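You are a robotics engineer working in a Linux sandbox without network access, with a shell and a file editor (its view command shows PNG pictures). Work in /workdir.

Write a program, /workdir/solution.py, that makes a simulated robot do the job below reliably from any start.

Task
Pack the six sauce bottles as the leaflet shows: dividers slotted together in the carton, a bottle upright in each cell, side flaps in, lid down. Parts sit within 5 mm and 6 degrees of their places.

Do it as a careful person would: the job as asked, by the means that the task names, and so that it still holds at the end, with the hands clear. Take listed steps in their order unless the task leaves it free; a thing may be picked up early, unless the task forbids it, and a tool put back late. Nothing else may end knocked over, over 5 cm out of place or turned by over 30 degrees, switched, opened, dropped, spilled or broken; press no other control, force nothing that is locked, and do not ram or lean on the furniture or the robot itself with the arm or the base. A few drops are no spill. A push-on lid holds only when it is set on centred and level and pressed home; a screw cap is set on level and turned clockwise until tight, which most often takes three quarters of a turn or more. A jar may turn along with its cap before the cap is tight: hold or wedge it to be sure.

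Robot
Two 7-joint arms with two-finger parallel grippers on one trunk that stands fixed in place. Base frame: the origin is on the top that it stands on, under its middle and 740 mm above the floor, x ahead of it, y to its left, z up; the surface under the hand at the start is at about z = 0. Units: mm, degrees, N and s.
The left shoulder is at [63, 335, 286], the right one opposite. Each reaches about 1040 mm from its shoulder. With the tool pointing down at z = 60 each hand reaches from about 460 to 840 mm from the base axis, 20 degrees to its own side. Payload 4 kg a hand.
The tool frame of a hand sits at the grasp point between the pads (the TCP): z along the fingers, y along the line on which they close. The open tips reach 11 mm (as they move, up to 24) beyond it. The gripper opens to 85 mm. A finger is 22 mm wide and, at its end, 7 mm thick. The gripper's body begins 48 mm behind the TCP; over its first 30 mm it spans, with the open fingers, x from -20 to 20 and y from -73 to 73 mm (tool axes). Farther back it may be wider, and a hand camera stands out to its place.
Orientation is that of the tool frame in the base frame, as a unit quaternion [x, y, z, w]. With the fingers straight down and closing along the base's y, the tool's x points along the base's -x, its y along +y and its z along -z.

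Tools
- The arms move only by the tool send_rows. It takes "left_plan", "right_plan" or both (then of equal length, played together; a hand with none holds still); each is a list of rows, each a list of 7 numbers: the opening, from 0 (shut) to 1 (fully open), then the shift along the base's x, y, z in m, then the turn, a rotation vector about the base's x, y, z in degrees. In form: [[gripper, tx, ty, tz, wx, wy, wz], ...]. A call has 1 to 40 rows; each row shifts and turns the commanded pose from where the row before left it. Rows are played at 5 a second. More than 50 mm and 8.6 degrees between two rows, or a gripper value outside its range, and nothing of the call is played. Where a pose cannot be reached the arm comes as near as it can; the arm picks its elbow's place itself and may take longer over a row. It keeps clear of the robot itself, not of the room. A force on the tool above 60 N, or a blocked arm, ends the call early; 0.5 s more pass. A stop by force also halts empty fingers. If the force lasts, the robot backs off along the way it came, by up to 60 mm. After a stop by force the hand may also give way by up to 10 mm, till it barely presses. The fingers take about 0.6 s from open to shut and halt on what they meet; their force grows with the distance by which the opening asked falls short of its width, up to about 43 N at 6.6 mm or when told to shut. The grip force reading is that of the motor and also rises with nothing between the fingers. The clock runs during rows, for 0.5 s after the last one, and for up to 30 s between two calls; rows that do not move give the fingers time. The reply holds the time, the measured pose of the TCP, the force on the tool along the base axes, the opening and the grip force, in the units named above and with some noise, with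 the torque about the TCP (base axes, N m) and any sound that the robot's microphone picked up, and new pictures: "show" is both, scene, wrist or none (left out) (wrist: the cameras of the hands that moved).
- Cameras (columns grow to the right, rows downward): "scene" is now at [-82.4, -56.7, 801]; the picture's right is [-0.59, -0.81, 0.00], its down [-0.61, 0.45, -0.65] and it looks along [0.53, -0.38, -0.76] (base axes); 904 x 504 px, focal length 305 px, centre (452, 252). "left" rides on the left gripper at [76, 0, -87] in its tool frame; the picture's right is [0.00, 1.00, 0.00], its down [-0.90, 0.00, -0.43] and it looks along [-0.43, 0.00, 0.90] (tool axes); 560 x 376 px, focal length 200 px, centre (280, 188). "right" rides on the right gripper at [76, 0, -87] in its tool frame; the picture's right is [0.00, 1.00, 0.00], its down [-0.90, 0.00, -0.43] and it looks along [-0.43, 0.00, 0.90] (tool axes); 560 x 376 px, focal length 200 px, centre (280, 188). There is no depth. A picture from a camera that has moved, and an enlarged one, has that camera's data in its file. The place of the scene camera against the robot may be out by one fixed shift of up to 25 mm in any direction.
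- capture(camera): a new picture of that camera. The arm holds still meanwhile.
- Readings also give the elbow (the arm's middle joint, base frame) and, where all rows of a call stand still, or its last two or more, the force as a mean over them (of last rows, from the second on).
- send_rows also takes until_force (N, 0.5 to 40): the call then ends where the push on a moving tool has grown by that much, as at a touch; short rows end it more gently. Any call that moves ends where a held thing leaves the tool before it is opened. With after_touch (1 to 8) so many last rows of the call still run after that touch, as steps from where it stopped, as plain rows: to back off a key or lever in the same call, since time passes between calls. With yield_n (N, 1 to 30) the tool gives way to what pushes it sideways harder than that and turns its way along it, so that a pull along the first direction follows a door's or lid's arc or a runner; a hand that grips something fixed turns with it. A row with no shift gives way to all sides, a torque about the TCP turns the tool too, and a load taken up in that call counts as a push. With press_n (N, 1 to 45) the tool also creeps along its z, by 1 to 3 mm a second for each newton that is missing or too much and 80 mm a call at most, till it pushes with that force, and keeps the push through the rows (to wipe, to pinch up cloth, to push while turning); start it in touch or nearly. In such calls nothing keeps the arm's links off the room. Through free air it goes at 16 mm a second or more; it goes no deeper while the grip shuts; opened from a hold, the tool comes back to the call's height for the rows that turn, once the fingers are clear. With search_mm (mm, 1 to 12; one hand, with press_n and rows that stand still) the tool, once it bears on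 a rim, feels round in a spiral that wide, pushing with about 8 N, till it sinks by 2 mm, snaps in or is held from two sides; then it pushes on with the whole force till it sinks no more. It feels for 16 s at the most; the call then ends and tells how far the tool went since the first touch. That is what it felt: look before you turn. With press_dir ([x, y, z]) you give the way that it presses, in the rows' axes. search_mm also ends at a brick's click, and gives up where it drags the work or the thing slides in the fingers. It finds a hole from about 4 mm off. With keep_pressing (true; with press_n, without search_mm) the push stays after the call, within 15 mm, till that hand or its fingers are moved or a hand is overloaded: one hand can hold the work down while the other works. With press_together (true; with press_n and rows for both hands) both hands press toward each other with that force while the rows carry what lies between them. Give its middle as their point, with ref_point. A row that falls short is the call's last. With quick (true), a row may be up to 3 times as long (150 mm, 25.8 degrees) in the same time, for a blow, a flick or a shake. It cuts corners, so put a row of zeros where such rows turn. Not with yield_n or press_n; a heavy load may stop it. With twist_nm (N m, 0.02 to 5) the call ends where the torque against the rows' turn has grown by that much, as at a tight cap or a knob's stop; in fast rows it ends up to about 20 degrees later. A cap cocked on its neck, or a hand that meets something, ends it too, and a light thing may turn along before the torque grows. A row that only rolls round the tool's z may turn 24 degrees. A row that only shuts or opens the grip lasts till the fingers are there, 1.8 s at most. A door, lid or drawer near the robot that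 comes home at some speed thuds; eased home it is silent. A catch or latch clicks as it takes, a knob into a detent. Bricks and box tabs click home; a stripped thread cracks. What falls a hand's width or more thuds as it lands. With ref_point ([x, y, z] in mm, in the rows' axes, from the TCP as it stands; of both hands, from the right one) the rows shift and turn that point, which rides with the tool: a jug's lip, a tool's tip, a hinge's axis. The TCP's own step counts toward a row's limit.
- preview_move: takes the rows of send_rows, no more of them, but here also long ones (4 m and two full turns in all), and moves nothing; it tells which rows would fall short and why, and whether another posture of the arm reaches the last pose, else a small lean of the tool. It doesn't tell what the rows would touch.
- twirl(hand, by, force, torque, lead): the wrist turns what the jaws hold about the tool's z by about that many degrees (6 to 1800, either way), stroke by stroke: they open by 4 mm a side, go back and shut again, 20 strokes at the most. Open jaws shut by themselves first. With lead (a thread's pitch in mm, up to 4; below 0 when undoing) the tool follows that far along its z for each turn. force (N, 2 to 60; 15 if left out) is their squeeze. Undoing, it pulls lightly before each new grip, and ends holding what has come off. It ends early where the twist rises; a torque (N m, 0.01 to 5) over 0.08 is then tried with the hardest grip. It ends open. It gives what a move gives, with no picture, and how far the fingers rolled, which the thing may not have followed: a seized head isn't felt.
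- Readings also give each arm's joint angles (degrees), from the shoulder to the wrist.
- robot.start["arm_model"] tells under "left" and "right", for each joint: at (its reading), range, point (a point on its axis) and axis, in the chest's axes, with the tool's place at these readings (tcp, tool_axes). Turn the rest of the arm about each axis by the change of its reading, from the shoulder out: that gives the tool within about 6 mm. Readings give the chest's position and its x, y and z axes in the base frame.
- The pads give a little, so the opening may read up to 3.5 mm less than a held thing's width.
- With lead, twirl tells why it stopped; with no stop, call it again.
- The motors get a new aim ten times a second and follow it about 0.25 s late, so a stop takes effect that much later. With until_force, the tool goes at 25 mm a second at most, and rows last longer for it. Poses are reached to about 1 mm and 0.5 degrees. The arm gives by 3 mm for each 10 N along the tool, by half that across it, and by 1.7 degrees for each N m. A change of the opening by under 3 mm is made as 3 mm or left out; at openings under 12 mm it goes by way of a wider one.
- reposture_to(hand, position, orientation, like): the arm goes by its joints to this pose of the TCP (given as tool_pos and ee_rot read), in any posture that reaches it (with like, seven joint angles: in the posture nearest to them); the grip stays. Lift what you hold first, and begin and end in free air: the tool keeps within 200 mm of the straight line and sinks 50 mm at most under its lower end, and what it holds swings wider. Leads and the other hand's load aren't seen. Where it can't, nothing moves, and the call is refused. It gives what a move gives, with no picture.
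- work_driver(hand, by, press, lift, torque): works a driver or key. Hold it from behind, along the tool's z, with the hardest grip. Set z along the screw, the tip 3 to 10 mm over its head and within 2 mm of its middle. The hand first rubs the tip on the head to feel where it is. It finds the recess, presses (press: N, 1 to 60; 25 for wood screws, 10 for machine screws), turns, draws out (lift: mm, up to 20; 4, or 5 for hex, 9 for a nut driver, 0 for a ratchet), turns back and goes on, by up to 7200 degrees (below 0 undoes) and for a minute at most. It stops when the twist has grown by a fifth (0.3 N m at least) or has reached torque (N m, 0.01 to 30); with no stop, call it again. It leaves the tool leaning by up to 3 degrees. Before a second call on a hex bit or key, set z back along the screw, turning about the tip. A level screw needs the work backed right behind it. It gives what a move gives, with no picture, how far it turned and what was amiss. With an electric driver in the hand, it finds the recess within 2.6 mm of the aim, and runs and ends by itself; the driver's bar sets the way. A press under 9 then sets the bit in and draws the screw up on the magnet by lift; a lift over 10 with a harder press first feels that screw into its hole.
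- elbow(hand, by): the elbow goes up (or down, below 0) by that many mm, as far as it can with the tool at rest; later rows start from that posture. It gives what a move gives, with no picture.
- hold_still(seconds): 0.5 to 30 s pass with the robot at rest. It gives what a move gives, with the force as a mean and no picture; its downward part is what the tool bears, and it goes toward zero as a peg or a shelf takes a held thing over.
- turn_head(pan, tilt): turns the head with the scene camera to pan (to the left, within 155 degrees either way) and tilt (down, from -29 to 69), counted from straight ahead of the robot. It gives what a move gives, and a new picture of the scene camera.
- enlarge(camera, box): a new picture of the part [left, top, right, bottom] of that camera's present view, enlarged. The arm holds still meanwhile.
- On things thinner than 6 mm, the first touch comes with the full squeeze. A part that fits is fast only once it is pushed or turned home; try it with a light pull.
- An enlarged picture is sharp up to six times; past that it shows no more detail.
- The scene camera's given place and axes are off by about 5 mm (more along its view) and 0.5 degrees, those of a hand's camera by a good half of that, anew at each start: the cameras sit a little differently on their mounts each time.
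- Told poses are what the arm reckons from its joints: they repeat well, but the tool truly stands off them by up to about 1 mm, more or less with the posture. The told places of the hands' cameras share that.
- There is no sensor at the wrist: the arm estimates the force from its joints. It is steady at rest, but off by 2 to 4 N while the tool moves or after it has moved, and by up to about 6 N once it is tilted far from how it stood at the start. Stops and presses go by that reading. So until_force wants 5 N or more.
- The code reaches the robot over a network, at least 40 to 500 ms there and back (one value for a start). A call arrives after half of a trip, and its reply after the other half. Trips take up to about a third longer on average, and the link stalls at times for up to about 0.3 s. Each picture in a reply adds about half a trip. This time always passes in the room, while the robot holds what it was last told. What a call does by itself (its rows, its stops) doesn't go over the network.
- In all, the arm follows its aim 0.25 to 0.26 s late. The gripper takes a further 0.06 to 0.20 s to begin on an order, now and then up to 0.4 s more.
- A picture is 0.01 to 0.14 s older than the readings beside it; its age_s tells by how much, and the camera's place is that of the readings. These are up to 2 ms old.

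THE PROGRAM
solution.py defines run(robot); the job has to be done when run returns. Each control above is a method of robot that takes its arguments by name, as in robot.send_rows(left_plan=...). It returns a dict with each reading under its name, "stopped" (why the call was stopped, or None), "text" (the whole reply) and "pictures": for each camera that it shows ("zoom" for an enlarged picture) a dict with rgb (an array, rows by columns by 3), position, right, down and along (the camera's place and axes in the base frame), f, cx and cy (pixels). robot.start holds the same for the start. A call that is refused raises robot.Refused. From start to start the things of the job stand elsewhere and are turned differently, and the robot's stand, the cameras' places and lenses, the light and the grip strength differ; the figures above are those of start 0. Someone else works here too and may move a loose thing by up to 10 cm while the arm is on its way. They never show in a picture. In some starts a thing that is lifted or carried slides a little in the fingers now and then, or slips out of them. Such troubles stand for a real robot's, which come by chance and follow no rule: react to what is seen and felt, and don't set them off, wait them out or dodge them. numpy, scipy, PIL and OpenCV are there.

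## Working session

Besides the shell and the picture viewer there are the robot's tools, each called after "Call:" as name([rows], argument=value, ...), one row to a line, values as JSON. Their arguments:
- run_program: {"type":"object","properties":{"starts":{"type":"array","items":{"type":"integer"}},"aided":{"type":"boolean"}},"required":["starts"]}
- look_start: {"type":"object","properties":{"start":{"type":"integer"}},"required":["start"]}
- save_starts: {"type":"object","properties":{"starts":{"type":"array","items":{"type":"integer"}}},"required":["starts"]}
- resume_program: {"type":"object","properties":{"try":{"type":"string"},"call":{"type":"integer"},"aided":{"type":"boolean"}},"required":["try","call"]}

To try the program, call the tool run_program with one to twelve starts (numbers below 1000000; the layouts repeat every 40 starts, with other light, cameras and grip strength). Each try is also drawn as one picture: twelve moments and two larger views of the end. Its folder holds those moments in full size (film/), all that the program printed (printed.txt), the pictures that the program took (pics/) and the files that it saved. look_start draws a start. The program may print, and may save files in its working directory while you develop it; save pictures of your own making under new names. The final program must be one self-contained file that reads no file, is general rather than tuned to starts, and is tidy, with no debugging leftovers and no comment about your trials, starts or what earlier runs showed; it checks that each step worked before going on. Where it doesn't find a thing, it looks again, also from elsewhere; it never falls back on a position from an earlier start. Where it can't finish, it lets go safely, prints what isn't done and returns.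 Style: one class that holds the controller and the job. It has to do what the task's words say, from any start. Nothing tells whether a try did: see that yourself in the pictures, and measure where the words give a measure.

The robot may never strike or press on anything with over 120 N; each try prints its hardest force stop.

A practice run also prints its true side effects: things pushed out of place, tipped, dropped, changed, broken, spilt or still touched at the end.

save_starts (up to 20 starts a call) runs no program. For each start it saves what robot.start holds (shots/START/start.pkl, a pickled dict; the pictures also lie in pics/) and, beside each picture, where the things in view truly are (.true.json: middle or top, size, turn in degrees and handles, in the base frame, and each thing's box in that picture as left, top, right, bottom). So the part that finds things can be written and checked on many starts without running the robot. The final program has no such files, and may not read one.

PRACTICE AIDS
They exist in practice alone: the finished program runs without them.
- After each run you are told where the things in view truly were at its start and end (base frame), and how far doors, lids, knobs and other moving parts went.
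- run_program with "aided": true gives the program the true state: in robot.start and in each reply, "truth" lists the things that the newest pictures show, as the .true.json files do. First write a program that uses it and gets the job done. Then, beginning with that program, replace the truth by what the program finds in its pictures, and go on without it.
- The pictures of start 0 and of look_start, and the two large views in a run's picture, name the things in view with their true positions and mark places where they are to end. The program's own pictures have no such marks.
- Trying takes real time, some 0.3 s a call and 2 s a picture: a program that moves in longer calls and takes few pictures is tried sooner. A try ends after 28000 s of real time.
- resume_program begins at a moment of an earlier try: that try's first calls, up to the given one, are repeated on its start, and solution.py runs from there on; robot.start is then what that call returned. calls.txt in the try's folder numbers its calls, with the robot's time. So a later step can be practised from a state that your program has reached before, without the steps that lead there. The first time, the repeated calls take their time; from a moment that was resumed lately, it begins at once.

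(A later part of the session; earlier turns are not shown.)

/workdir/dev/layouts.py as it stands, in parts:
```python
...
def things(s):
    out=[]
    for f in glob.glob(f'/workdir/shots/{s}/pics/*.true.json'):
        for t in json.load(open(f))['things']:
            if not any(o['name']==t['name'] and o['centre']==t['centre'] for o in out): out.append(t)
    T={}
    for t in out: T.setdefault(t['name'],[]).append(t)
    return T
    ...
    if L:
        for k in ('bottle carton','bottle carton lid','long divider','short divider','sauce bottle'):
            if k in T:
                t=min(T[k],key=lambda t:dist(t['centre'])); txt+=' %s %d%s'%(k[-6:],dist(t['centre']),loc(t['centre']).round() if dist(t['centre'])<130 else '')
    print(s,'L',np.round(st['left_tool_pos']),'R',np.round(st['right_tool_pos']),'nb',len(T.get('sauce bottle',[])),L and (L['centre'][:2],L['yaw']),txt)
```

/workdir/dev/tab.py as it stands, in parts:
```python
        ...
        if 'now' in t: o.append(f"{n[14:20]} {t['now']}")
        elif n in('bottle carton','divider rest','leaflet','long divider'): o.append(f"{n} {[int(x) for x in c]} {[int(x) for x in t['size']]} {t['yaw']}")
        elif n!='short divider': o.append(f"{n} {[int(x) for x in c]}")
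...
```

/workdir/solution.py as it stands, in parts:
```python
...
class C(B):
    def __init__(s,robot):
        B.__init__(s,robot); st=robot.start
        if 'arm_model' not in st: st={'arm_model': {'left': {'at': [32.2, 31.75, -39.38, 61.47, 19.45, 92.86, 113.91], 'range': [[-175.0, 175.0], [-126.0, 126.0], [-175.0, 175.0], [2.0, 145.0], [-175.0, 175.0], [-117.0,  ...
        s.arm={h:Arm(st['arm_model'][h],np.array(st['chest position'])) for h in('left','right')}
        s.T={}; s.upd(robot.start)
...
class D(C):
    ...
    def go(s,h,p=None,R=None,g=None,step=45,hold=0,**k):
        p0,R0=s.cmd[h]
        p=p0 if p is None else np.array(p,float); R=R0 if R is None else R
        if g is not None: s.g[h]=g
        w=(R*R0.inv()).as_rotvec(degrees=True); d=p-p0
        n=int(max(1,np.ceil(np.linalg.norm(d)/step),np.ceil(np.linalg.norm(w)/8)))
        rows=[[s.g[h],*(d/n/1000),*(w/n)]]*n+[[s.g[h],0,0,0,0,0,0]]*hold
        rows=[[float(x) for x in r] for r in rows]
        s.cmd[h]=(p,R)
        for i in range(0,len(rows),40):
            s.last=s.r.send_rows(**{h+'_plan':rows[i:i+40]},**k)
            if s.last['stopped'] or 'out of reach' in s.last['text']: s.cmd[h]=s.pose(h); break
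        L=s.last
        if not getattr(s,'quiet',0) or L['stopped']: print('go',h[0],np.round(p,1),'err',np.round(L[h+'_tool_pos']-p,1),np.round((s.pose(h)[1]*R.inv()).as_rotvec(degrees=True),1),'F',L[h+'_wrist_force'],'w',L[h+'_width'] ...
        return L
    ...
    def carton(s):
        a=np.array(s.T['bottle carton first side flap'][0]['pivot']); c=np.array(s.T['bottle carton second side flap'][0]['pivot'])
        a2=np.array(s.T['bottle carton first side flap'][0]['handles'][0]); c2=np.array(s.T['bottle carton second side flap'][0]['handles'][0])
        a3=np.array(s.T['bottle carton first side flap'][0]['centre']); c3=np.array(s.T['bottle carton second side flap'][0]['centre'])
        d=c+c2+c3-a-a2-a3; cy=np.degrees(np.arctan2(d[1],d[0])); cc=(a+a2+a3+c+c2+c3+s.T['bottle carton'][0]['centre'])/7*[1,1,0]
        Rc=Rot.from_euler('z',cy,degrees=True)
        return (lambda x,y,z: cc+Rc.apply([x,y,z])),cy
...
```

View /workdir/dev/o.png

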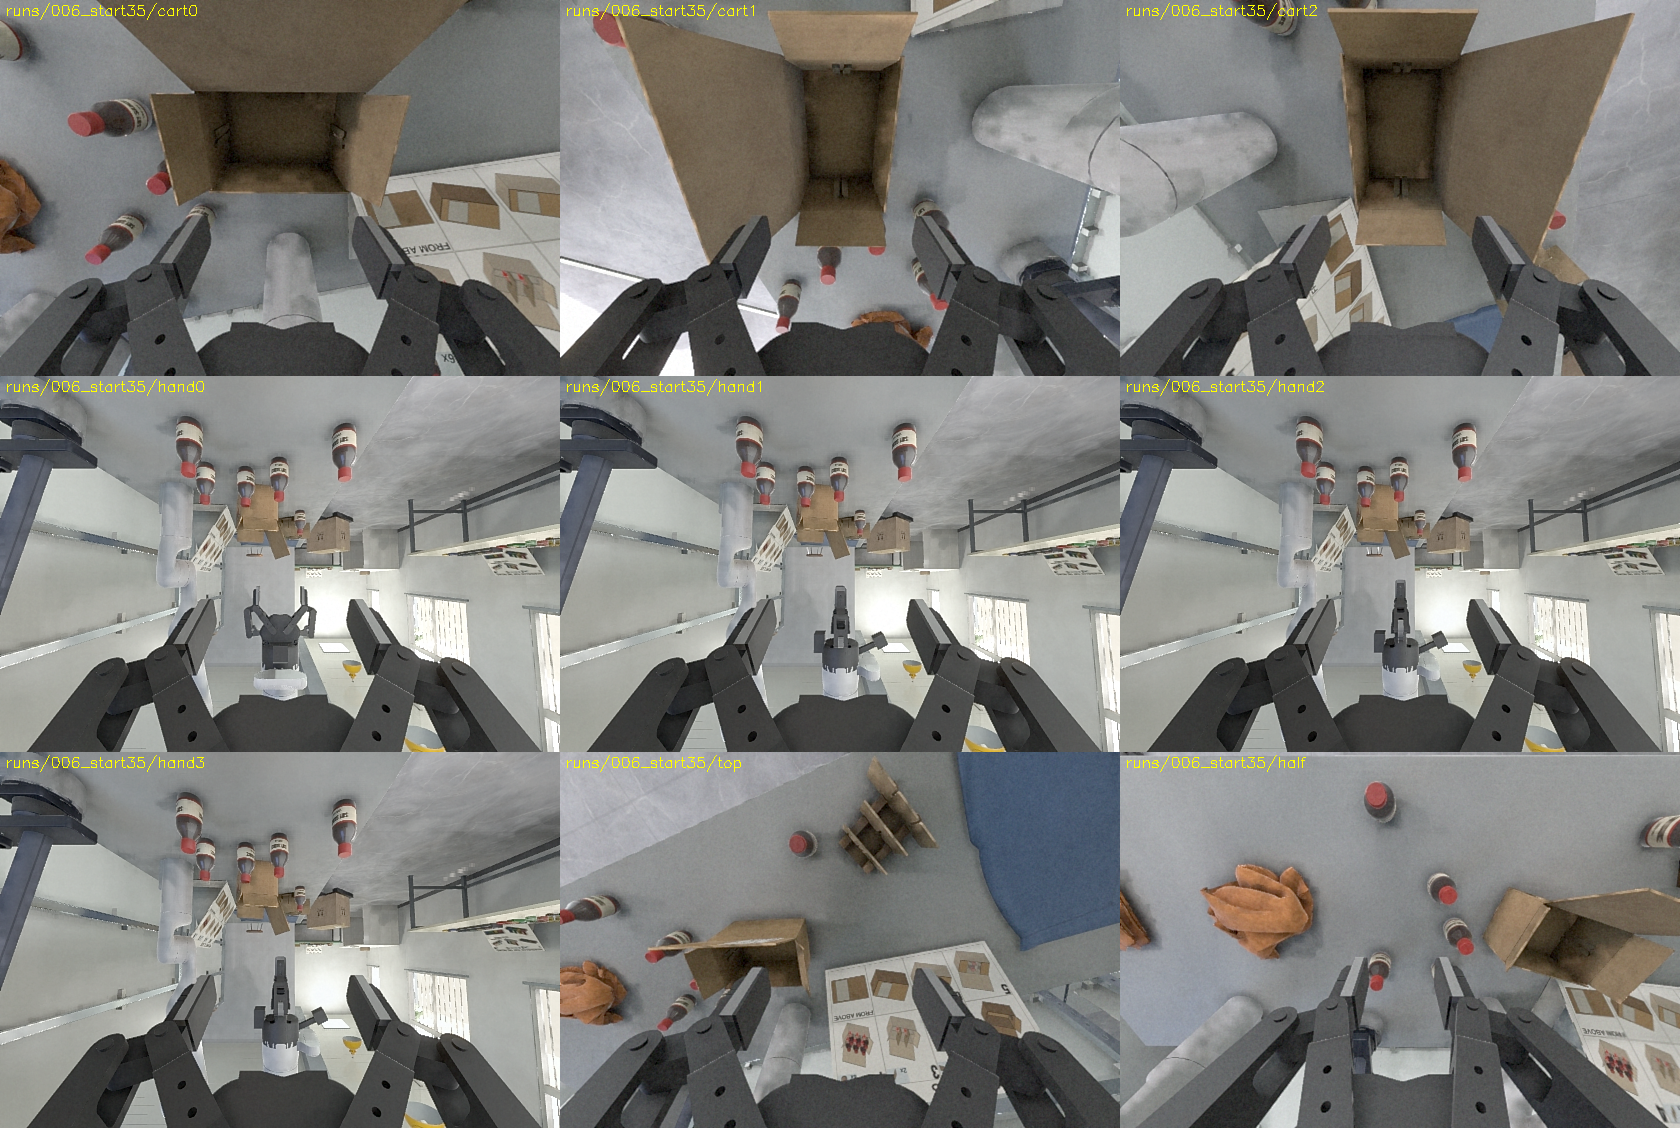

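```bash
cd /workdir && df -h . | tail -1 && cat > dev/p1.py <<'EOF'
import itertools

import cv2
import numpy as np
from scipy.spatial.transform import Rotation

SIDE = {"right": 1, "left": -1}
UPPER_ARM, FOREARM, WRIST, JAWS, TIP = 421.0, 314.0, 309.5, 85.0, 24.0
JOINT_LOW = np.array([-170, -100, 20, -150, 10, -165])
JOINT_HIGH = np.array([88, 120, 144, 150, 116, 165])
DOWN = np.diag([1.0, -1.0, -1.0, 1.0])
CRUISE = 250.0
CELLS = [(-58, 29), (58, 29), (0, 29), (-58, -29), (58, -29), (0, -29)]
# length, place in the rest, seat (x, yaw)
DIVIDERS = [(169.0, 45.0, 0.0, 0.0), (111.0, 0.0, -29.0, 90.0), (111.0, -45.0, 29.0, 90.0)]


class BottlePacker:
    def __init__(self, robot):
        self.robot = robot
        self.reading = robot.start
        self.opening = dict.fromkeys(SIDE, JAWS)
        chest = np.array(robot.start["chest position"])
        self.shoulder = {hand: chest + [*robot.start["arm_model"][hand]["point"][0][:2], 0] for hand in SIDE}
        self.hand = "right"
        self.carton = None
        self.rest = None
        self.seated = []
        self.filled = []
        self.bottles = []

    @staticmethod
    def frame(x=0, y=0, z=0, rz=0, ry=0, rx=0):
        pose = np.eye(4)
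        pose[:3, :3] = Rotation.from_euler("ZYX", [rz, ry, rx], degrees=True).as_matrix()
        pose[:3, 3] = x, y, z
        return pose

    def above(self, pose, height):
        return self.frame(z=height) @ pose

    def standing(self, state):
        return self.frame(state[0], state[1], 0, state[2])

    # ---- shapes
    def lid_frame(self, state, angle):
        return self.standing(state) @ self.frame(0, 58, 115.5, rx=90 - angle)

    def carton_boxes(self, state):
        base = self.standing(state)
        boxes = [(base @ self.frame(y=58 * side, z=57), (88.5, 1.5, 57)) for side in (-1, 1)]
        boxes += [(base @ self.frame(x=87 * side, z=55.5), (1.5, 56.5, 55.5)) for side in (-1, 1)]
        boxes.append((self.lid_frame(state, state[3]) @ self.frame(z=58), (88.5, 1.5, 58)))
        for side, angle in zip((-1, 1), state[4:6]):
            flap = base @ self.frame(87 * side, 0, 112.5, ry=side * (angle - 90))
            boxes.append((flap @ self.frame(z=21.5), (1.5, 55.5, 21.5)))
        for index in self.seated:
            boxes.append((self.divider_seat(state, index), (DIVIDERS[index][0] / 2, 1.5, 42)))
        for x, y in self.filled:
            boxes += self.bottle_boxes(base @ self.frame(x, y, 3))
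        return boxes

    def bottle_boxes(self, foot):
        return [(foot @ self.frame(z=35), (22, 22, 35)), (foot @ self.frame(z=87), (12, 12, 17))]

    def divider_seat(self, state, index):
        return self.standing(state) @ self.frame(DIVIDERS[index][2], 0, 45, DIVIDERS[index][3])

    def divider_stand(self, state, index):
        return self.standing(state) @ self.frame(0, DIVIDERS[index][1], 50)

    @staticmethod
    def hand_boxes(width):
        half = width / 2
        spans = np.array([(-11, 11, half + 9, 10, 24), (-11, 11, half + 13, -15, 10), (-14, 14, half + 33, -40, -15),
                          (-20, 20, max(half + 38, 56), -58, -40), (-32, 32, 63 + half / 4, -100, -58),
                          (-54, 96, 16, -130, -82), (-40, 40, 40, -130, -96), (-46, 77, 46, -175, -130),
                          (-46, 46, 46, -350, -175)])
        return spans[:, [0, 2, 3]] * [1, -1, 1], spans[:, [1, 2, 4]]

    def obstacles(self, bottles=()):
        boxes = self.carton_boxes(self.carton)
        for spot in bottles:
            boxes += self.bottle_boxes(self.frame(*spot))
        clouds = []
        for pose, half in boxes:
            axes = [np.linspace(-h, h, int(h / 3) + 1) if h > 3 else [0.0] for h in half]
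            clouds.append(np.stack(np.meshgrid(*axes), -1).reshape(-1, 3) @ pose[:3, :3].T + pose[:3, 3])
        angle, height = (grid.ravel() for grid in np.meshgrid(np.arange(0, 6.2, 0.4), np.arange(60, 700, 25)))
        ring = np.stack([np.cos(angle), np.sin(angle)], -1)
        for centre, radius in [(self.shoulder[hand][:2], 75) for hand in SIDE] + [((0, 0), 60)]:
            clouds.append(np.c_[centre + radius * ring, height])
        cloud = np.concatenate(clouds)
        return cloud[cloud[:, 2] > 55]

    # ---- planning
    def posture(self, hand, poses):
        wrist = poses[..., :3, 3] - WRIST * poses[..., :3, 2] - self.shoulder[hand]
        azimuth = np.arctan2(wrist[..., 1], wrist[..., 0])
        out = np.hypot(wrist[..., 0], wrist[..., 1])
        bend = ((wrist ** 2).sum(-1) - UPPER_ARM ** 2 - FOREARM ** 2) / (2 * UPPER_ARM * FOREARM)
        elbow = np.arccos(np.clip(bend, -1, 1))
        lean = np.arctan2(out, wrist[..., 2]) - np.arctan2(FOREARM * np.sin(elbow), UPPER_ARM + FOREARM * np.cos(elbow))
        forearm = Rotation.from_euler("ZY", np.stack([azimuth, lean + elbow], -1)).as_matrix()
        local = np.swapaxes(forearm, -1, -2) @ poses[..., :3, :3]
        roll = np.arctan2(local[..., 1, 2], local[..., 0, 2])
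        pitch = np.arccos(np.clip(local[..., 2, 2], -1, 1))
        spin = np.arctan2(-local[..., 2, 1], local[..., 2, 0])
        side = SIDE[hand]
        return np.degrees(np.stack([side * azimuth, lean, elbow, -side * roll, pitch, -side * spin], -1))

    def slack(self, hand, poses):
        joints = self.posture(hand, np.array(poses))
        if np.ptp(joints[:, -1]) > 180:
            return -180.0
        return np.minimum(joints - JOINT_LOW, JOINT_HIGH - joints).min()

    def room(self, poses, width, cloud):
        low, high = self.hand_boxes(width)
        least = 30.0
        for pose in poses:
            local = (cloud - pose[:3, 3]) @ pose[:3, :3]
            local = local[(np.abs(local[:, :2]) < (126, 100)).all(1), None]
            least = np.maximum(low - local, local - high).max(-1).min(initial=least)
        return least

    def merit(self, hand, poses, width, cloud):
        slack = self.slack(hand, poses)
        if slack < 0:
            return slack - 100
        room = self.room(poses, width, cloud)
        return min(slack * 3, room, 8) + min(slack, room, 30) / 30

    def best(self, hand, poses, width, cloud, heights=(0, 45, 90, 140)):
        merits = [self.merit(hand, [self.above(pose, h) for h in heights], width, cloud)
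                  - abs(self.posture(hand, pose)[-1]) / 200 for pose in poses]
        return max(merits), int(np.argmax(merits))

    # ---- motion
    def tool(self):
        pose = self.frame(*self.reading[self.hand + "_tool_pos"])
        pose[:3, :3] = Rotation.from_quat(self.reading[self.hand + "_ee_rot"]).as_matrix()
        return pose

    def width(self):
        return self.reading[self.hand + "_width"]

    def move(self, *poses, start=None, opening=None, speed=220, rest=0, **options):
        if opening is not None:
            self.opening[self.hand] = opening
        grip = self.opening[self.hand] / JAWS
        rows = []
        for a, b in itertools.pairwise([self.tool() if start is None else start, *poses]):
            shift = b[:3, 3] - a[:3, 3]
            turn = Rotation.from_matrix(b[:3, :3] @ a[:3, :3].T).as_rotvec(degrees=True)
            count = int(max(np.linalg.norm(shift) * 5 / speed, np.linalg.norm(turn) / 8.5)) + 1
            rows += [[grip, *(shift / count / 1000).tolist(), *(turn / count).tolist()]] * count
        rows += [[grip] + [0.0] * 6] * rest
        for first in range(0, len(rows), 40):
            self.reading = self.robot.send_rows(**{self.hand + "_plan": rows[first:first + 40]}, **options)
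            if self.reading["stopped"] or "out of reach" in self.reading["text"]:
                return False
        return True

    def reposture(self, pose):
        self.reading = self.robot.reposture_to(
            hand=self.hand, position=pose[:3, 3].tolist(), like=np.insert(self.posture(self.hand, pose), 2, 0).tolist(),
            orientation=Rotation.from_matrix(pose[:3, :3]).as_quat().tolist())

    def raised(self, pose, height):
        for rise in np.arange(height - pose[2, 3], 0, -10):
            if self.slack(self.hand, [self.above(pose, rise)]) > 0:
                return self.above(pose, rise)
        return pose

    def travel(self, goal, hanging=TIP, **options):
        ends = np.array([self.raised(pose, CRUISE + hanging) for pose in (self.tool(), goal)])
        joints = self.posture(self.hand, ends) * SIDE[self.hand]
        wrists = ends[:, :3, 3] - WRIST * ends[:, :3, 2] - self.shoulder[self.hand]
        polar = np.c_[np.radians(joints[:, 0]), np.hypot(*wrists.T[:2]), wrists[:, 2]]
        yaw = np.diff(joints[:, 0] + joints[:, -1])[0]
        tilt = Rotation.from_matrix((ends[0].T @ self.frame(rz=-yaw) @ ends[1])[:3, :3]).as_rotvec()
        length = np.linalg.norm(np.diff(polar, axis=0) * [polar[:, 1].max(), 1, 1])
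        path = [ends[0]]
        for share in np.linspace(0, 1, int(max(length / 40, abs(yaw) / 8)) + 2)[1:]:
            azimuth, out, height = polar[0] + share * (polar[1] - polar[0])
            pose = self.frame(rz=share * yaw) @ ends[0]
            pose[:3, :3] = pose[:3, :3] @ Rotation.from_rotvec(share * tilt).as_matrix()
            pose[:3, 3] = self.shoulder[self.hand] + [out * np.cos(azimuth), out * np.sin(azimuth), height] + WRIST * pose[:3, 2]
            path.append(pose)
        return self.move(*path, goal, rest=1, **options)

    def station(self, azimuth, out=400, height=500, tilt=12):
        base = self.frame(*self.shoulder[self.hand][:2], height, SIDE[self.hand] * azimuth)
        return base @ self.frame(out) @ DOWN @ self.frame(ry=tilt)

    def use(self, hand):
        if hand != self.hand:
            self.travel(self.station(-55, 330))
            self.hand = hand

    def viewpoint(self, target, heading, height):
        """tool pose whose camera is over the target"""
        for turn, tilt in itertools.product((0, 20, -20, 40, -40, 90, -90, 180), (0, 10, -10, 20, -20)):
            pose = (self.frame(*target, heading + turn) @ DOWN @ self.frame(ry=tilt)
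                    @ self.frame(0.15 * height - 76, 0, 87 - height))
            if self.slack(self.hand, [pose]) > 0:
                return pose
        raise RuntimeError("no place to look from")

    # ---- job
    def run(self):
        for self.hand, azimuth in (("left", -55), ("right", 40)):
            self.move(self.above(self.tool(), max(0, 350 - self.tool()[2, 3])))
            self.reposture(self.station(azimuth))
        self.survey()
        self.calibrate()
        for index in range(3):
            self.pack_divider(index)
        while len(self.filled) < 6:
            self.pack_bottle()
        self.use("right")
        for side in (-1, 1):
            self.fold_flap(side)
        self.close_lid()
        self.travel(self.station(-20))

    def survey(self):
        self.snap("survey", "scene")
        for azimuth in (40, -5, -50):
            self.travel(self.station(azimuth))
            self.snap("survey")
        self.find_all()

    def calibrate(self):
        radial = np.degrees(np.arctan2(*(self.carton[:2] - self.shoulder[self.hand][:2])[::-1]))
        for turn in (-110, 0, 110):
            self.travel(self.viewpoint((*self.carton[:2], 114), radial + turn, 280))
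            self.see_carton("calib")

    def plan_divider(self, index):
        cloud = self.obstacles(self.bottles)
        flips = [self.frame(), self.frame(rz=180)]
        stands = [self.divider_stand(self.rest, index) @ flip for flip in flips]
        seats = [self.divider_seat(self.carton, index) @ flip for flip in flips]
        plans = []
        for tilt, offset in itertools.product(range(-32, 33, 8), (-20, 20) if index else (0, -52, 52)):
            grasp = self.frame(offset, 0, 31) @ DOWN @ self.frame(ry=tilt) @ self.frame(z=-11)
            pick, stand = self.best(self.hand, [pose @ grasp for pose in stands], 26, cloud)
            place, seat = self.best(self.hand, [pose @ grasp for pose in seats], 13, cloud)
            plans.append((pick + place - abs(tilt) / 8 - abs(offset) / 12, min(pick, place), flips[stand], flips[seat], grasp, tilt, offset))
        return max(plans, key=lambda plan: plan[0])

    def pack_divider(self, index):
        _, room, pick_flip, seat_flip, grasp, *info = self.plan_divider(index)
        self.note("divider", index, round(room, 1), info)
        pick = self.divider_stand(self.rest, index) @ pick_flip @ grasp
        self.travel(self.raised(pick, CRUISE + TIP), opening=JAWS)
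        self.see_rest("rest_high")
        self.move(self.above(self.divider_stand(self.rest, index) @ pick_flip @ grasp, 75), rest=2)
        self.see_rest("rest_low")
        stand = self.divider_stand(self.rest, index) @ pick_flip
        self.move(self.above(stand @ grasp, 40), opening=26, speed=60)
        self.move(stand @ grasp, speed=25, until_force=8)
        self.move(opening=0, rest=3)
        grasp = np.linalg.inv(stand) @ self.tool()
        grasp = self.frame(grasp[0, 3], 0, grasp[2, 3]) @ DOWN @ self.frame(ry=np.degrees(np.arcsin(grasp[0, 2])))
        self.move(self.above(self.tool(), 40), speed=60)
        seat = self.divider_seat(self.carton, index) @ seat_flip
        self.travel(self.raised(seat @ grasp, CRUISE + 90), hanging=90)
        self.see_carton("div_high")
        seat = self.divider_seat(self.carton, index) @ seat_flip
        self.move(self.above(seat @ grasp, 160), rest=2)
        self.see_carton("div_low")
        seat = self.divider_seat(self.carton, index) @ seat_flip
        skew = seat @ self.frame(rz=10) @ grasp
        self.move(self.above(skew, 122), speed=60)
        self.move(self.above(skew, 102), self.above(seat @ grasp, 92), speed=25, until_force=8)
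        self.move(self.above(seat @ grasp, -4), speed=25, until_force=8)
        self.note("seated at", (self.tool() - seat @ grasp)[:3, 3].round(1))
        self.move(opening=14, rest=3)
        self.move(self.raised(self.tool(), CRUISE + TIP), rest=1)
        self.seated.append(index)
        self.see_carton("div_after")

    def plan_bottle(self, spot):
        cloud = self.obstacles([other for other in self.bottles if other is not spot])
        headings = [self.frame(rz=heading) for heading in range(0, 360, 15)]
        free = [cell for cell in CELLS if cell not in self.filled]
        plans = []
        for tilt, hand in itertools.product((0, -10, 10, -20, 20, -28, 28, -36), SIDE):
            grasp = self.frame(z=95) @ DOWN @ self.frame(ry=tilt) @ self.frame(z=-13)
            pick, heading = self.best(hand, [self.frame(*spot) @ turn @ grasp for turn in headings], 46, cloud)
            for cell in free if pick > 0 else ():
                foot = self.standing(self.carton) @ self.frame(*cell, 3)
                place, seat = self.best(hand, [foot @ turn @ grasp for turn in headings], 34, cloud, (0, 60))
                plans.append((min(pick, place) - abs(tilt) / 20 - (hand == "left") * 3.5, hand, cell, headings[heading], headings[seat], grasp, tilt))
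                if min(pick, place) > 5 and hand == "right":
                    return plans[-1]
        return max(plans, key=lambda plan: plan[0])

    def pack_bottle(self):
        spot = min(self.bottles, key=lambda spot: min(np.linalg.norm(spot - at[:2]) for at in self.shoulder.values()))
        room, hand, cell, pick_turn, seat_turn, grasp, tilt = self.plan_bottle(spot)
        self.note("bottle", spot, round(room, 1), hand, cell, tilt)
        self.use(hand)
        self.bottles = [other for other in self.bottles if other is not spot]
        self.travel(self.raised(self.frame(*spot) @ pick_turn @ grasp, CRUISE + TIP), opening=JAWS)
        spot = self.see_bottle(spot, "bot_high")
        self.move(self.above(self.frame(*spot) @ pick_turn @ grasp, 50), opening=46, rest=2)
        spot = self.see_bottle(spot, "bot_low")
        self.move(self.above(self.frame(*spot) @ pick_turn @ grasp, 28), speed=60)
        self.move(self.frame(*spot) @ pick_turn @ grasp, speed=25, until_force=8)
        self.move(opening=0, rest=3)
        seat = self.standing(self.carton) @ self.frame(*cell, 3) @ seat_turn
        self.travel(self.raised(seat @ grasp, CRUISE + 108), hanging=108)
        self.see_carton("bot_over")
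        if self.width() < 15:
            raise RuntimeError("lost")
        seat = self.standing(self.carton) @ self.frame(*cell, 3) @ seat_turn
        self.move(self.above(seat @ grasp, 135))
        self.move(self.above(seat @ grasp, -4), speed=25, until_force=8)
        self.note("seated at", (self.tool() - seat @ grasp)[:3, 3].round(1))
        self.move(opening=34, rest=3)
        self.move(self.raised(self.tool(), CRUISE + TIP), rest=1)
        self.filled.append(cell)
        self.see_carton("bot_after")

    def fold_flap(self, side):
        base = self.standing(self.carton)
        radial = np.degrees(np.arctan2(*(base @ [side * 70, 0, 0, 1] - [*self.shoulder[self.hand], 0])[1::-1]))
        cloud = self.obstacles()
        cloud = cloud[cloud[:, 2] > 158]
        plans = []
        for lean, heading in itertools.product((0, 8, 16, 24, 32), range(0, 360, 90)):
            attitude = self.frame(rz=radial, ry=lean) @ self.frame(rz=self.carton[2] + heading - radial) @ DOWN
            corner = np.abs(attitude[2, :2]) @ (11, 7)
            path = [self.frame(*(base @ [side * x, -10, z + corner, 1])[:3]) @ attitude @ self.frame(z=-TIP)
                    for x, z in ((135, 175), (135, 137), (85, 137), (68, 131), (62, 114))]
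            plans.append((self.merit(self.hand, path, 0, cloud) - lean / 8 - heading % 180 / 90
                          - abs(self.posture(self.hand, path[0])[-1]) / 200, path, lean, heading))
        merit, path, *info = max(plans, key=lambda plan: plan[0])
        self.note("flap", round(merit, 1), info)
        self.travel(self.raised(path[0], CRUISE + TIP), opening=0)
        self.see_carton("flap_before")
        self.move(path[0])
        self.move(*path[1:-1], speed=50)
        self.move(path[-1], speed=25, until_force=10)
        self.reading = self.robot.hold_still(seconds=8)
        self.note("held")
        self.move(self.above(self.tool(), 20), speed=20)
        self.move(self.raised(self.tool(), CRUISE + TIP), rest=1)
        self.see_carton("flap_after")

    def lid_path(self, heading, swing, lean, offset):
        def held(angle):
            return (self.lid_frame(self.carton, angle) @ self.frame(offset, 0, 104, ry=swing)
                    @ self.frame(rz=heading) @ DOWN)

        def pushing(angle):
            attitude = self.frame(rz=self.carton[2], rx=-lean * (1 - angle / 60)) @ self.frame(ry=swing)
            touch = self.lid_frame(self.carton, angle) @ [offset, 1.5, 100, 1]
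            return (self.frame(*touch[:3]) @ attitude @ self.frame(-11 * np.sign(swing), -20, 21, heading) @ DOWN)
        return held, pushing

    def close_lid(self):
        cloud = self.obstacles()
        cloud = cloud[np.linalg.norm(cloud[:, :2] - self.carton[:2], axis=1) > 140]
        plans = []
        for choice in itertools.product((0, 180), (0, -15, 15, -30, 30), (0, 20), (0, -45, 45)):
            held, pushing = self.lid_path(*choice)
            start = held(90)
            start[:3, 3] = held(self.carton[3])[:3, 3]
            path = [self.above(start, 60), start, held(90), held(66), pushing(55), pushing(30), pushing(0)]
            plans.append((self.merit(self.hand, path, 40, cloud) - np.abs(choice[1:]) @ (0.1, 0.05, 0.03)
                          - abs(self.posture(self.hand, start)[-1]) / 200, choice, start))
        merit, choice, start = max(plans, key=lambda plan: plan[0])
        self.note("lid", round(merit, 1), choice)
        held, pushing = self.lid_path(*choice)
        self.travel(self.above(start, 70), opening=50)
        self.see_carton("lid_before")
        self.move(start, speed=60)
        self.move(held(90), opening=14, speed=25)
        self.move(opening=0, rest=4)
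        thickness = self.width()
        angle, began = 90, self.reading["t"]
        while angle > 66 and self.reading["t"] < began + 300:
            step = 1 if self.width() < thickness + 1.5 else 0
            self.move(held(angle - step), start=held(angle), rest=1 if step else 10)
            angle -= step
            self.note("creep", angle, self.width(), self.reading["right_wrist_force"], self.reading["right_moment"])
        self.move(held(66) @ self.frame(y=-5 if choice[0] else 5), opening=14, rest=2)
        self.move(pushing(55), opening=40, speed=50)
        self.note("pushing")
        self.move(*[pushing(angle) for angle in range(45, 0, -10)], speed=50)
        self.move(pushing(-4), speed=10, until_force=10)
        self.reading = self.robot.hold_still(seconds=20)
        self.note("held", (self.tool() - pushing(0))[:3, 3].round(1))
        self.move(*[pushing(angle) for angle in (10, 20, 30, 40)], speed=12)
        self.move(self.raised(self.tool(), CRUISE + TIP), rest=1)
        self.see_carton("lid_after")
EOF
cat > dev/aid1.py <<'EOF'


import pickle, time
class Spy:
    def __init__(s,robot,o): s.r=robot; s.o=o; s.start=robot.start; s.Refused=robot.Refused; s.n=0
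    def __getattr__(s,name):
        def call(**k):
            r=getattr(s.r,name)(**k); s.n+=1; s.o.seen(name,k,r); return r
        return call
class Aided(BottlePacker):
    def __init__(s,robot):
        s.T={}; s.log=[]; s.pics=[]; s.t0=time.time()
        BottlePacker.__init__(s,Spy(robot,s)); s.seen('start',{},robot.start)
    def seen(s,name,k,r):
        new={}
        for t in r.get('truth',[]): new.setdefault(t['name'],[]).append(t)
        s.T.update(new); s.now=new
        for t in new.get('sauce bottle',[]):
            s.__dict__.setdefault('allb',[])
            if all(np.hypot(*(np.array(t['centre'][:2])-b))>20 for b in s.allb): s.allb.append(np.array(t['centre'][:2]))
        s.log.append((name,k,{a:b for a,b in r.items() if a not in('pictures','arm_model')}))
        if r.get('stopped') and 'until_force' not in k or r.get('heard') or 'out of reach' in r.get('text',''):
            print('  !! call',s.robot.n,r.get('t'),name,r.get('stopped'),r.get('heard'),'REACH' if 'out of reach' in r['text'] else '',r.get(s.hand+'_tool_pos'),r.get(s.hand+'_joint angles'))
    def note(s,*a):
        t=s.T['bottle carton'][0]
        print(s.robot.n,s.reading['t'],*a,'|',t['centre'][:2],t['yaw'],t['tilt'],[v[0]['now'] for k,v in sorted(s.T.items()) if 'now' in v[0]],'q3',s.reading[s.hand+'_joint angles'][2],'rt',round(time.time()-s.t0))
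    def snap(s,kind,cam=None):
        r=s.robot.capture(camera=cam or s.hand); p=dict(list(r['pictures'].values())[0])
        p['rgb']=cv2.imencode('.png',p['rgb'])[1]
        s.pics.append(dict(kind=kind,cam=cam or s.hand,pic=p,truth=r.get('truth'),tool=s.tool(),width=s.width(),seated=list(s.seated),filled=list(s.filled),call=s.robot.n))
    def true_carton(s):
        A=s.T['bottle carton first side flap'][0]; C=s.T['bottle carton second side flap'][0]
        a,c=[np.array(t['pivot'])+t['handles'][0]+t['centre'] for t in (A,C)]
        d=c-a; m=(a+c+s.T['bottle carton'][0]['centre'])/7
        return np.array([m[0],m[1],np.degrees(np.arctan2(d[1],d[0])),s.T['bottle carton lid'][0]['now'],A['now'],C['now']])
    def true_rest(s):
        t=s.T['divider rest'][0]; return np.array([*t['centre'][:2],t['yaw']+90])
    def find_all(s):
        s.carton=s.true_carton(); s.rest=s.true_rest(); s.bottles=list(s.allb); s.note('found',s.carton.round(1),s.rest,len(s.bottles))
        print((s.divider_stand(s.rest,0))[:3,3],s.T['long divider'])
    def see_carton(s,kind):
        s.snap(kind); old=s.carton; s.carton=s.true_carton()
        if np.abs(old-s.carton).max()>1: s.note(kind,'carton moved',(s.carton-old).round(1))
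    def see_rest(s,kind):
        s.snap(kind); old=s.rest; s.rest=s.true_rest()
        if np.abs(old-s.rest).max()>1: s.note(kind,'rest moved',s.rest-old)
    def see_bottle(s,spot,kind):
        s.snap(kind); new=min([np.array(t['centre'][:2]) for t in s.T['sauce bottle']],key=lambda c:np.linalg.norm(c-spot)+1000*any(np.linalg.norm(c-b)<10 for b in s.bottles))
        if np.abs(new-spot).max()>1: s.note(kind,'bottle moved',new-spot)
        return new
def run(robot):
    a=Aided(robot)
    try: a.run()
    except RuntimeError as e: print('ERR',e); a.snap('err','scene')
    finally: pickle.dump((a.pics,a.log),open('data.pkl','wb'))
EOF
cat dev/p1.py dev/aid1.py > solution.py
cat > dev/plantest.py <<'EOF'
import sys,pickle,time,numpy as np
sys.path[:0]=['/workdir','/workdir/dev']
from solution import *
from layouts import things
class R:
    Refused=Exception
class P(Aided):
    def move(s,*a,**k): return True
    def travel(s,*a,**k): raise StopIteration
    def note(s,*a): print('  ',*a,end=';')
for n in map(int,sys.argv[1:]) if sys.argv[1:] else range(40):
    r=R(); r.start=pickle.load(open(f'/workdir/shots/{n}/start.pkl','rb')); a=P(r); a.T=things(n); t0=time.time()
    try: a.carton=a.true_carton()
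    except KeyError: c=a.T['bottle carton'][0]; a.carton=np.array([*c['centre'][:2],c['yaw'],112,118,118])
    a.bottles=[np.array(t['centre'][:2]) for t in a.T['sauce bottle']]
    print(n,a.carton[:3].round(),end=' ')
    if 'divider rest' in a.T:
        a.rest=a.true_rest()
        if 'long divider' in a.T: print('Lerr',(a.divider_stand(a.rest,0)[:2,3]-a.T['long divider'][0]['centre'][:2]).round(),end=' ')
        for i in range(3):
            p=a.plan_divider(i); print('D %.0f %d %d;'%(p[1],*p[5:]),end=' '); a.seated.append(i)
    a.seated=[0,1,2]
    while a.bottles:
        spot=min(a.bottles,key=lambda spot:min(np.linalg.norm(spot-at[:2]) for at in a.shoulder.values()))
        try: p=a.plan_bottle(spot); print('B %.0f%s c%d t%d;'%(p[0],p[1][0],CELLS.index(p[2]),p[-1]),end=' '); a.filled.append(p[2])
        except ValueError: print('NONE',spot,end=' ')
        a.bottles=[b for b in a.bottles if b is not spot]
    for f in (lambda:a.fold_flap(-1),lambda:a.fold_flap(1),a.close_lid):
        try: f()
        except StopIteration: pass
    print(' %.0fs'%(time.time()-t0))
EOF
python3 dev/plantest.py
```

```text
/dev/vda        252G  1.9G   80G   3% /
0 [ 350. -521.   84.] Lerr [-0.  1.] D 5 0 0; D 8 0 20; D -1 0 20; B 2r c2 t-28; B 3r c5 t0; B 0r c4 t-20; B 0r c1 t-28; B -0r c0 t-28; B -0r c3 t20;    flap 8.7 [0, 180];   flap 8.3 [0, 180];   lid 8.4 (180, 0, 0, 0); 7s
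1 [ 331. -538.   69.] B 3r c5 t0; B 3r c2 t0; B 0r c3 t20; B 0r c4 t-20; B 0r c1 t-28;    flap 8.7 [0, 180];   flap 8.4 [0, 0];   lid 8.2 (180, 0, 0, 0); 6s
2 [ 309. -532.   79.] Lerr [1. 0.] D 5 0 0; D 8 0 20; D -1 0 20; B 2r c2 t-28; B 3r c5 t-10; B 0r c4 t-20; B 0r c1 t-28; B 0r c0 t-28; B -0r c3 t20;    flap 8.7 [0, 180];   flap 8.2 [0, 180];   lid 8.3 (180, 0, 0, 0); 7s
3 [ 232. -500.   93.] Lerr [-0. -0.] D 5 0 0; D 8 0 20; D 7 0 20; B -1r c2 t-36; B 2r c5 t-28; B 0r c4 t-20; B 0r c1 t-28; B 0r c0 t-28; B -1r c3 t10;    flap 8.4 [0, 180];   flap 6.9 [8, 180];   lid 8.2 (180, 0, 0, 0); 4s
4 [ 315. -416.   99.] Lerr [-0. -0.] D 5 0 0; D 8 0 20; D 8 0 20; B 3r c5 t-10; B 3r c2 t0; B 0r c4 t-20; B 0r c1 t-28; B 0r c0 t-28; B -0r c3 t-20;    flap 8.4 [0, 180];   flap 7.9 [0, 0];   lid 8.1 (180, 0, 0, 0); 7s
5 [ 456. -476.  179.] Lerr [-0.  1.] D 5 0 0; D 7 0 20; D 7 0 20; B 3r c5 t0; B 3r c2 t0; B 0r c4 t-20; B 0r c3 t-20; B 0r c1 t-28; B -0r c0 t-28;    flap 8.9 [0, 180];   flap 8.5 [0, 180];   lid 8.8 (180, 0, 0, 0); 7s
6 [ 388. -383. -100.] Lerr [-0. -1.] D 5 0 0; D 6 8 -20; D -11 8 20; B 2r c2 t-28; B 3r c5 t0; B 0r c4 t-20; B 0r c3 t-20; B -0r c0 t-28; B -0r c1 t-28;    flap 8.4 [0, 180];   flap 8.4 [0, 0];   lid 7.9 (180, 0, 0, 0); 6s
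7 [ 470. -491.   28.] Lerr [0. 0.] D 5 0 0; D 8 0 20; D 8 0 20; B 2r c5 t-10; B 3r c2 t0; B 1r c4 t20; B 0r c3 t-20; B 0r c0 t-28; B -0r c1 t-28;    flap 8.6 [0, 0];   flap 8.7 [0, 0];   lid 8.8 (0, 0, 0, 0); 6s
8 [ 341. -450.   21.] Lerr [ 1. -0.] D 5 0 0; D 8 0 20; D 8 0 20; B 2r c2 t-28; B 3r c5 t0; B 0r c3 t-20; B 0r c0 t-28; B -0r c1 t-28; B -1r c4 t10;    flap 8.0 [0, 0];   flap 8.7 [0, 0];   lid 8.4 (0, 0, 0, 0); 6s
9 [225.  70. -11.] Lerr [ 0. -0.] D 5 0 0; D 6 8 -20; D 4 -16 20; B 3r c5 t10; B 2r c2 t20; B 0r c3 t-20; B 0r c4 t-20; B -0r c0 t-28; B -0r c1 t-28;    flap 6.7 [8, 180];   flap 8.6 [0, 0];   lid 8.2 (0, 0, 0, 0); 8s
10 [ 258. -418.  -99.] Lerr [ 0. -1.] D 2 -8 0; D -11 -8 -20; D -9 0 -20; B 1r c5 t20; B 0r c3 t-20; B 0r c4 t-20; B 0r c2 t0; B -7r c1 t0; B -7r c0 t0;    flap 6.9 [8, 180];   flap 8.0 [0, 0];   lid 5.1 (0, 15, 0, 45); 5s
11 [ 310. -325.   84.] Lerr [0. 0.] D 5 0 0; D 8 0 20; D 8 0 20; B 2r c5 t-20; B 3r c2 t0; B 0r c0 t-28; B 0r c1 t-28; B -0r c3 t-20; B -0r c4 t-20;    flap 8.0 [0, 180];   flap 8.1 [0, 0];   lid 7.8 (0, 0, 0, 0); 6s
12 [ 255. -555.   89.] Lerr [-0.  0.] D 5 0 0; D 8 0 20; D 8 0 20; B 2r c2 t-28; B 2r c5 t-10; B 0r c4 t-20; B 0r c1 t-28; B -0r c0 t-28; B -1r c3 t10;    flap 8.7 [0, 180];   flap 7.9 [0, 180];   lid 8.4 (180, 0, 0, 0); 5s
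13 [ 389. -528.   85.] Lerr [ 0. -0.] D 5 0 0; D 8 0 20; D 5 -16 20; B 2r c5 t-20; B 3r c2 t0; B 0r c3 t20; B 0r c4 t-20; B 0r c1 t-28; B -0r c0 t-28;    flap 8.7 [0, 180];   flap 8.5 [0, 180];   lid 8.5 (180, 0, 0, 0); 6s
14 [ 424. -394.  155.] Lerr [-1. -0.] D 5 0 0; D 8 0 20; D 5 -16 20; B 2r c5 t-20; B 3r c2 t0; B 0r c4 t-20; B 0r c3 t20; B 0r c1 t-28; B -0r c0 t-28;    flap 8.9 [0, 180];   flap 8.2 [0, 180];   lid 9.0 (180, 0, 0, 0); 6s
15 [ 446. -320.   55.] Lerr [-1.  0.] D 5 0 0; D 8 0 20; D 8 0 20; B 2r c2 t-10; B 3r c5 t0; B 0r c4 t20; B 0r c3 t-20; B 0r c0 t-28; B -0r c1 t-28;    flap 8.5 [0, 0];   flap 8.7 [0, 0];   lid 8.7 (0, 0, 0, 0); 8s
16 [ 447. -572. -110.] Lerr [-1.  0.] D 5 0 0; D 6 8 -20; D -9 8 -20; B 1r c2 t-28; B 3r c5 t0; B 0r c3 t-20; B 0r c4 t-20; B -0r c0 t-28; B -0r c1 t-28;    flap 8.5 [0, 180];   flap 8.6 [0, 0];   lid 8.2 (0, 0, 0, 0); 6s
17 [ 246. -376.  -85.] Lerr [0. 0.] D 1 16 0; D -15 -16 -20; D -1 8 20; B 2r c2 t0; B 1r c5 t-10; B 0r c3 t-20; B 0r c4 t-20; B -7r c1 t0; B -7r c0 t0;    flap 6.8 [8, 180];   flap 7.9 [0, 0];   lid 5.0 (0, 15, 0, 45); 6s
18 [ 282. -130.   73.] Lerr [ 0. -1.] D 2 -8 0; D 5 -8 20; D 4 -16 -20; B 2r c2 t-10; B 3r c5 t0; B 0r c3 t-20; B -1r c4 t10; B 0r c0 t-28; B -0r c1 t-28;    flap 7.9 [0, 0];   flap 8.8 [0, 0];   lid 8.6 (0, 0, 0, 0); 8s
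19 [ 205. -195.  -72.] Lerr [-1. -0.] D 1 16 0; D -8 8 -20; D -21 -24 -20; B 2r c5 t10; B 2r c2 t0; B 0r c4 t-20; B 0r c3 t-20; B -4l c1 t28; B -4l c0 t-20;    flap 8.0 [0, 180];   flap 6.7 [8, 0];   lid 5.4 (180, -15, 20, 0); 7s
20 [ 243. -345.  -88.] Lerr [-1. -0.] D -1 24 0; D -15 -16 -20; D -15 -16 -20; B 0r c3 t-20; B 0r c4 t-20; B 0r c5 t-20; B 0r c2 t0; B -7r c1 t0; B -7r c0 t0;    flap 6.9 [8, 180];   flap 7.0 [8, 0];   lid 3.6 (0, 30, 0, 45); 5s
21 [ 309. -604.  -63.] B 2r c5 t-20; B 2r c2 t-20; B 0r c3 t-20; B 0r c4 t-20; B 0r c0 t-28; B -0r c1 t-28;    flap 8.2 [0, 0];   flap 8.9 [0, 0];   lid 8.7 (0, 0, 0, 0); 4s
22 [ 424. -504. -149.] Lerr [ 0. -0.] D 5 0 0; D 5 0 20; D -9 8 -20; B 3r c5 t0; B 2r c2 t0; B 0r c4 t-20; B 0r c3 t-20; B -0r c1 t-28; B -1r c0 t20;    flap 8.7 [0, 180];   flap 8.5 [0, 180];   lid 8.5 (180, 0, 0, 0); 6s
23 [ 350. -510. -104.] Lerr [0. 0.] D 5 0 0; D 5 8 -20; D 7 0 20; B 2r c2 t-28; B 2r c5 t10; B 0r c3 t-20; B 0r c4 t-20; B -0r c1 t-28; B -0r c0 t-28;    flap 8.2 [0, 180];   flap 8.6 [0, 0];   lid 8.0 (0, 0, 0, 0); 5s
24 [ 333. -511.   40.] Lerr [-0.  0.] D 5 0 0; D 8 0 20; D 8 0 20; B 2r c5 t-20; B 3r c2 t0; B 0r c3 t-20; B 0r c4 t20; B 0r c0 t-28; B 0r c1 t-28;    flap 8.3 [0, 180];   flap 8.6 [0, 0];   lid 8.2 (0, 0, 0, 0); 5s
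25 [ 267. -539. -163.] Lerr [0. 0.] D 5 0 0; D 7 0 20; D -17 0 20; B 2r c2 t-28; B 0r c4 t-20; B 3r c5 t0; B 0r c3 t-20; B -0r c1 t-28; B -4r c0 t10;    flap 8.5 [0, 180];   flap 7.9 [0, 180];   lid 7.9 (180, 0, 0, 0); 4s
26 [209. -50.  99.] Lerr [ 0. -0.] D 2 -8 52; D 5 -8 20; D 8 0 20; B 2r c5 t-10; B 2r c2 t-28; B 0r c3 t-20; NONE [ 75. -75.] B -1r c0 t-20; B -0r c1 t-28;    flap 8.0 [0, 0];   flap 8.4 [0, 0];   lid 7.0 (0, 0, 0, -45); 5s
27 [ 277. -536.   94.] Lerr [-0. -0.] D 5 0 0; D 8 0 20; D 8 0 20; B 2r c2 t-28; B 3r c5 t0; B 0r c4 t-20; B 0r c1 t-28; B -0r c0 t-28; B -1r c3 t10;    flap 8.7 [0, 180];   flap 7.9 [0, 180];   lid 8.4 (180, 0, 0, 0); 5s
28 [ 438. -611.  106.] Lerr [-0. -0.] D 5 0 0; D 8 0 20; D 8 0 20; B 2r c5 t-20; B 3r c2 t0; B 0r c3 t20; B 0r c4 t-20; B 0r c1 t-28; B -0r c0 t-28;    flap 8.8 [0, 180];   flap 8.7 [0, 180];   lid 8.9 (180, 0, 0, 0); 5s
29 [ 275. -603.  -93.] Lerr [ 0. -0.] D 5 0 0; D 7 0 20; D -2 -32 20; B 3r c5 t0; B 2r c2 t0; B 1r c3 t-20; B 0r c4 t-20; B -0r c0 t-28; B -2r c1 t-36;    flap 8.1 [0, 0];   flap 8.8 [0, 0];   lid 8.4 (0, 0, 0, 0); 6s
30 [ 361. -477.  -89.] Lerr [ 1. -0.] D 5 0 0; D 7 0 20; D 7 0 20; B 2r c2 t20; B 3r c5 t0; B 0r c3 t-20; B 0r c4 t-20; B 0r c1 t-28; B -0r c0 t-28;    flap 8.1 [0, 0];   flap 8.7 [0, 0];   lid 8.1 (0, 0, 0, 0); 5s
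31 [ 301. -514. -180.] Lerr [-0. -0.] D 5 0 0; D -2 -16 20; D -21 0 20; B 2r c5 t-20; B 2r c2 t0; B 1r c4 t-20; B 0r c3 t-20; B 0r c1 t-28; B -4r c0 t10;    flap 8.7 [0, 180];   flap 7.9 [0, 180];   lid 8.2 (180, 0, 0, 0); 5s
32 [ 257. -541.  116.] Lerr [-0. -0.] D 5 0 0; D 8 0 20; D 8 0 20; B 2r c5 t-20; B 3r c2 t0; B 0r c4 t-20; B 0r c1 t-28; B 0r c3 t20; B -0r c0 t-28;    flap 8.8 [0, 180];   flap 7.1 [8, 180];   lid 8.6 (180, 0, 0, 0); 5s
33 [ 338. -430.  117.] Lerr [-0.  0.] D 5 0 0; D 8 0 20; D 8 0 20; B 3r c5 t0; B 3r c2 t0; B 0r c4 t-20; B 0r c1 t-28; B -0r c0 t-28; B -1r c3 t10;    flap 8.7 [0, 180];   flap 7.9 [0, 180];   lid 8.4 (180, 0, 0, 0); 6s
34 [ 479. -286. -141.] Lerr [-1.  0.] D 5 0 0; D 7 0 20; D 3 -16 20; B 3r c5 t0; B 2r c2 t0; B 1r c4 t-20; B 0r c3 t-20; B -0r c1 t-28; B -1r c0 t-36;    flap 8.8 [0, 180];   flap 8.5 [0, 180];   lid 8.8 (180, 0, 0, 0); 8s
35 [ 311. -386. -107.] Lerr [0. 0.] D 5 0 0; D 3 0 -20; D 3 0 -20; B 1r c5 t-10; B 0r c4 t-20; B 0r c3 t-20; B 0r c2 t-10; B -4r c0 t10; B -3l c1 t28;    flap 8.1 [0, 180];   flap 8.0 [0, 0];   lid 6.3 (180, -15, 0, 0); 7s
36 [ 252. -474.   86.] Lerr [0. 1.] D 5 0 0; D 8 0 20; D 8 0 20; B 2r c2 t-28; B 3r c5 t0; B 0r c1 t-28; B 0r c0 t-28; B -0r c4 t-20; B -1r c3 t10;    flap 8.3 [0, 180];   flap 7.7 [0, 0];   lid 8.0 (180, 0, 0, 0); 5s
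37 [ 348. -581. -178.] B 2r c5 t-20; B 2r c2 t0; B 1r c4 t-20; B 0r c3 t-20; B -0r c1 t-28; B -1r c0 t20;    flap 8.8 [0, 180];   flap 8.3 [0, 180];   lid 8.5 (180, 0, 0, 0); 6s
38 [ 277. -315.  -94.] Lerr [-0.  0.] D 2 -8 0; D -11 -8 -20; D -11 -8 -20; B -1r c4 t-28; B 1r c5 t-10; B 0r c3 t-20; B 0r c2 t0; B -4l c1 t28; B -4l c0 t-28;    flap 7.9 [0, 180];   flap 7.7 [0, 0];   lid 5.0 (180, -15, 0, -45); 6s
39 [ 449. -488.    3.] Lerr [1. 0.] D 5 0 0; D 8 0 20; D 8 0 20; B 2r c2 t-28; B 3r c5 t0; B 0r c3 t-20; B 0r c0 t-28; B 0r c4 t20; B -0r c1 t-28;    flap 8.5 [0, 0];   flap 8.8 [0, 0];   lid 8.9 (0, 0, 0, 0); 6s
```

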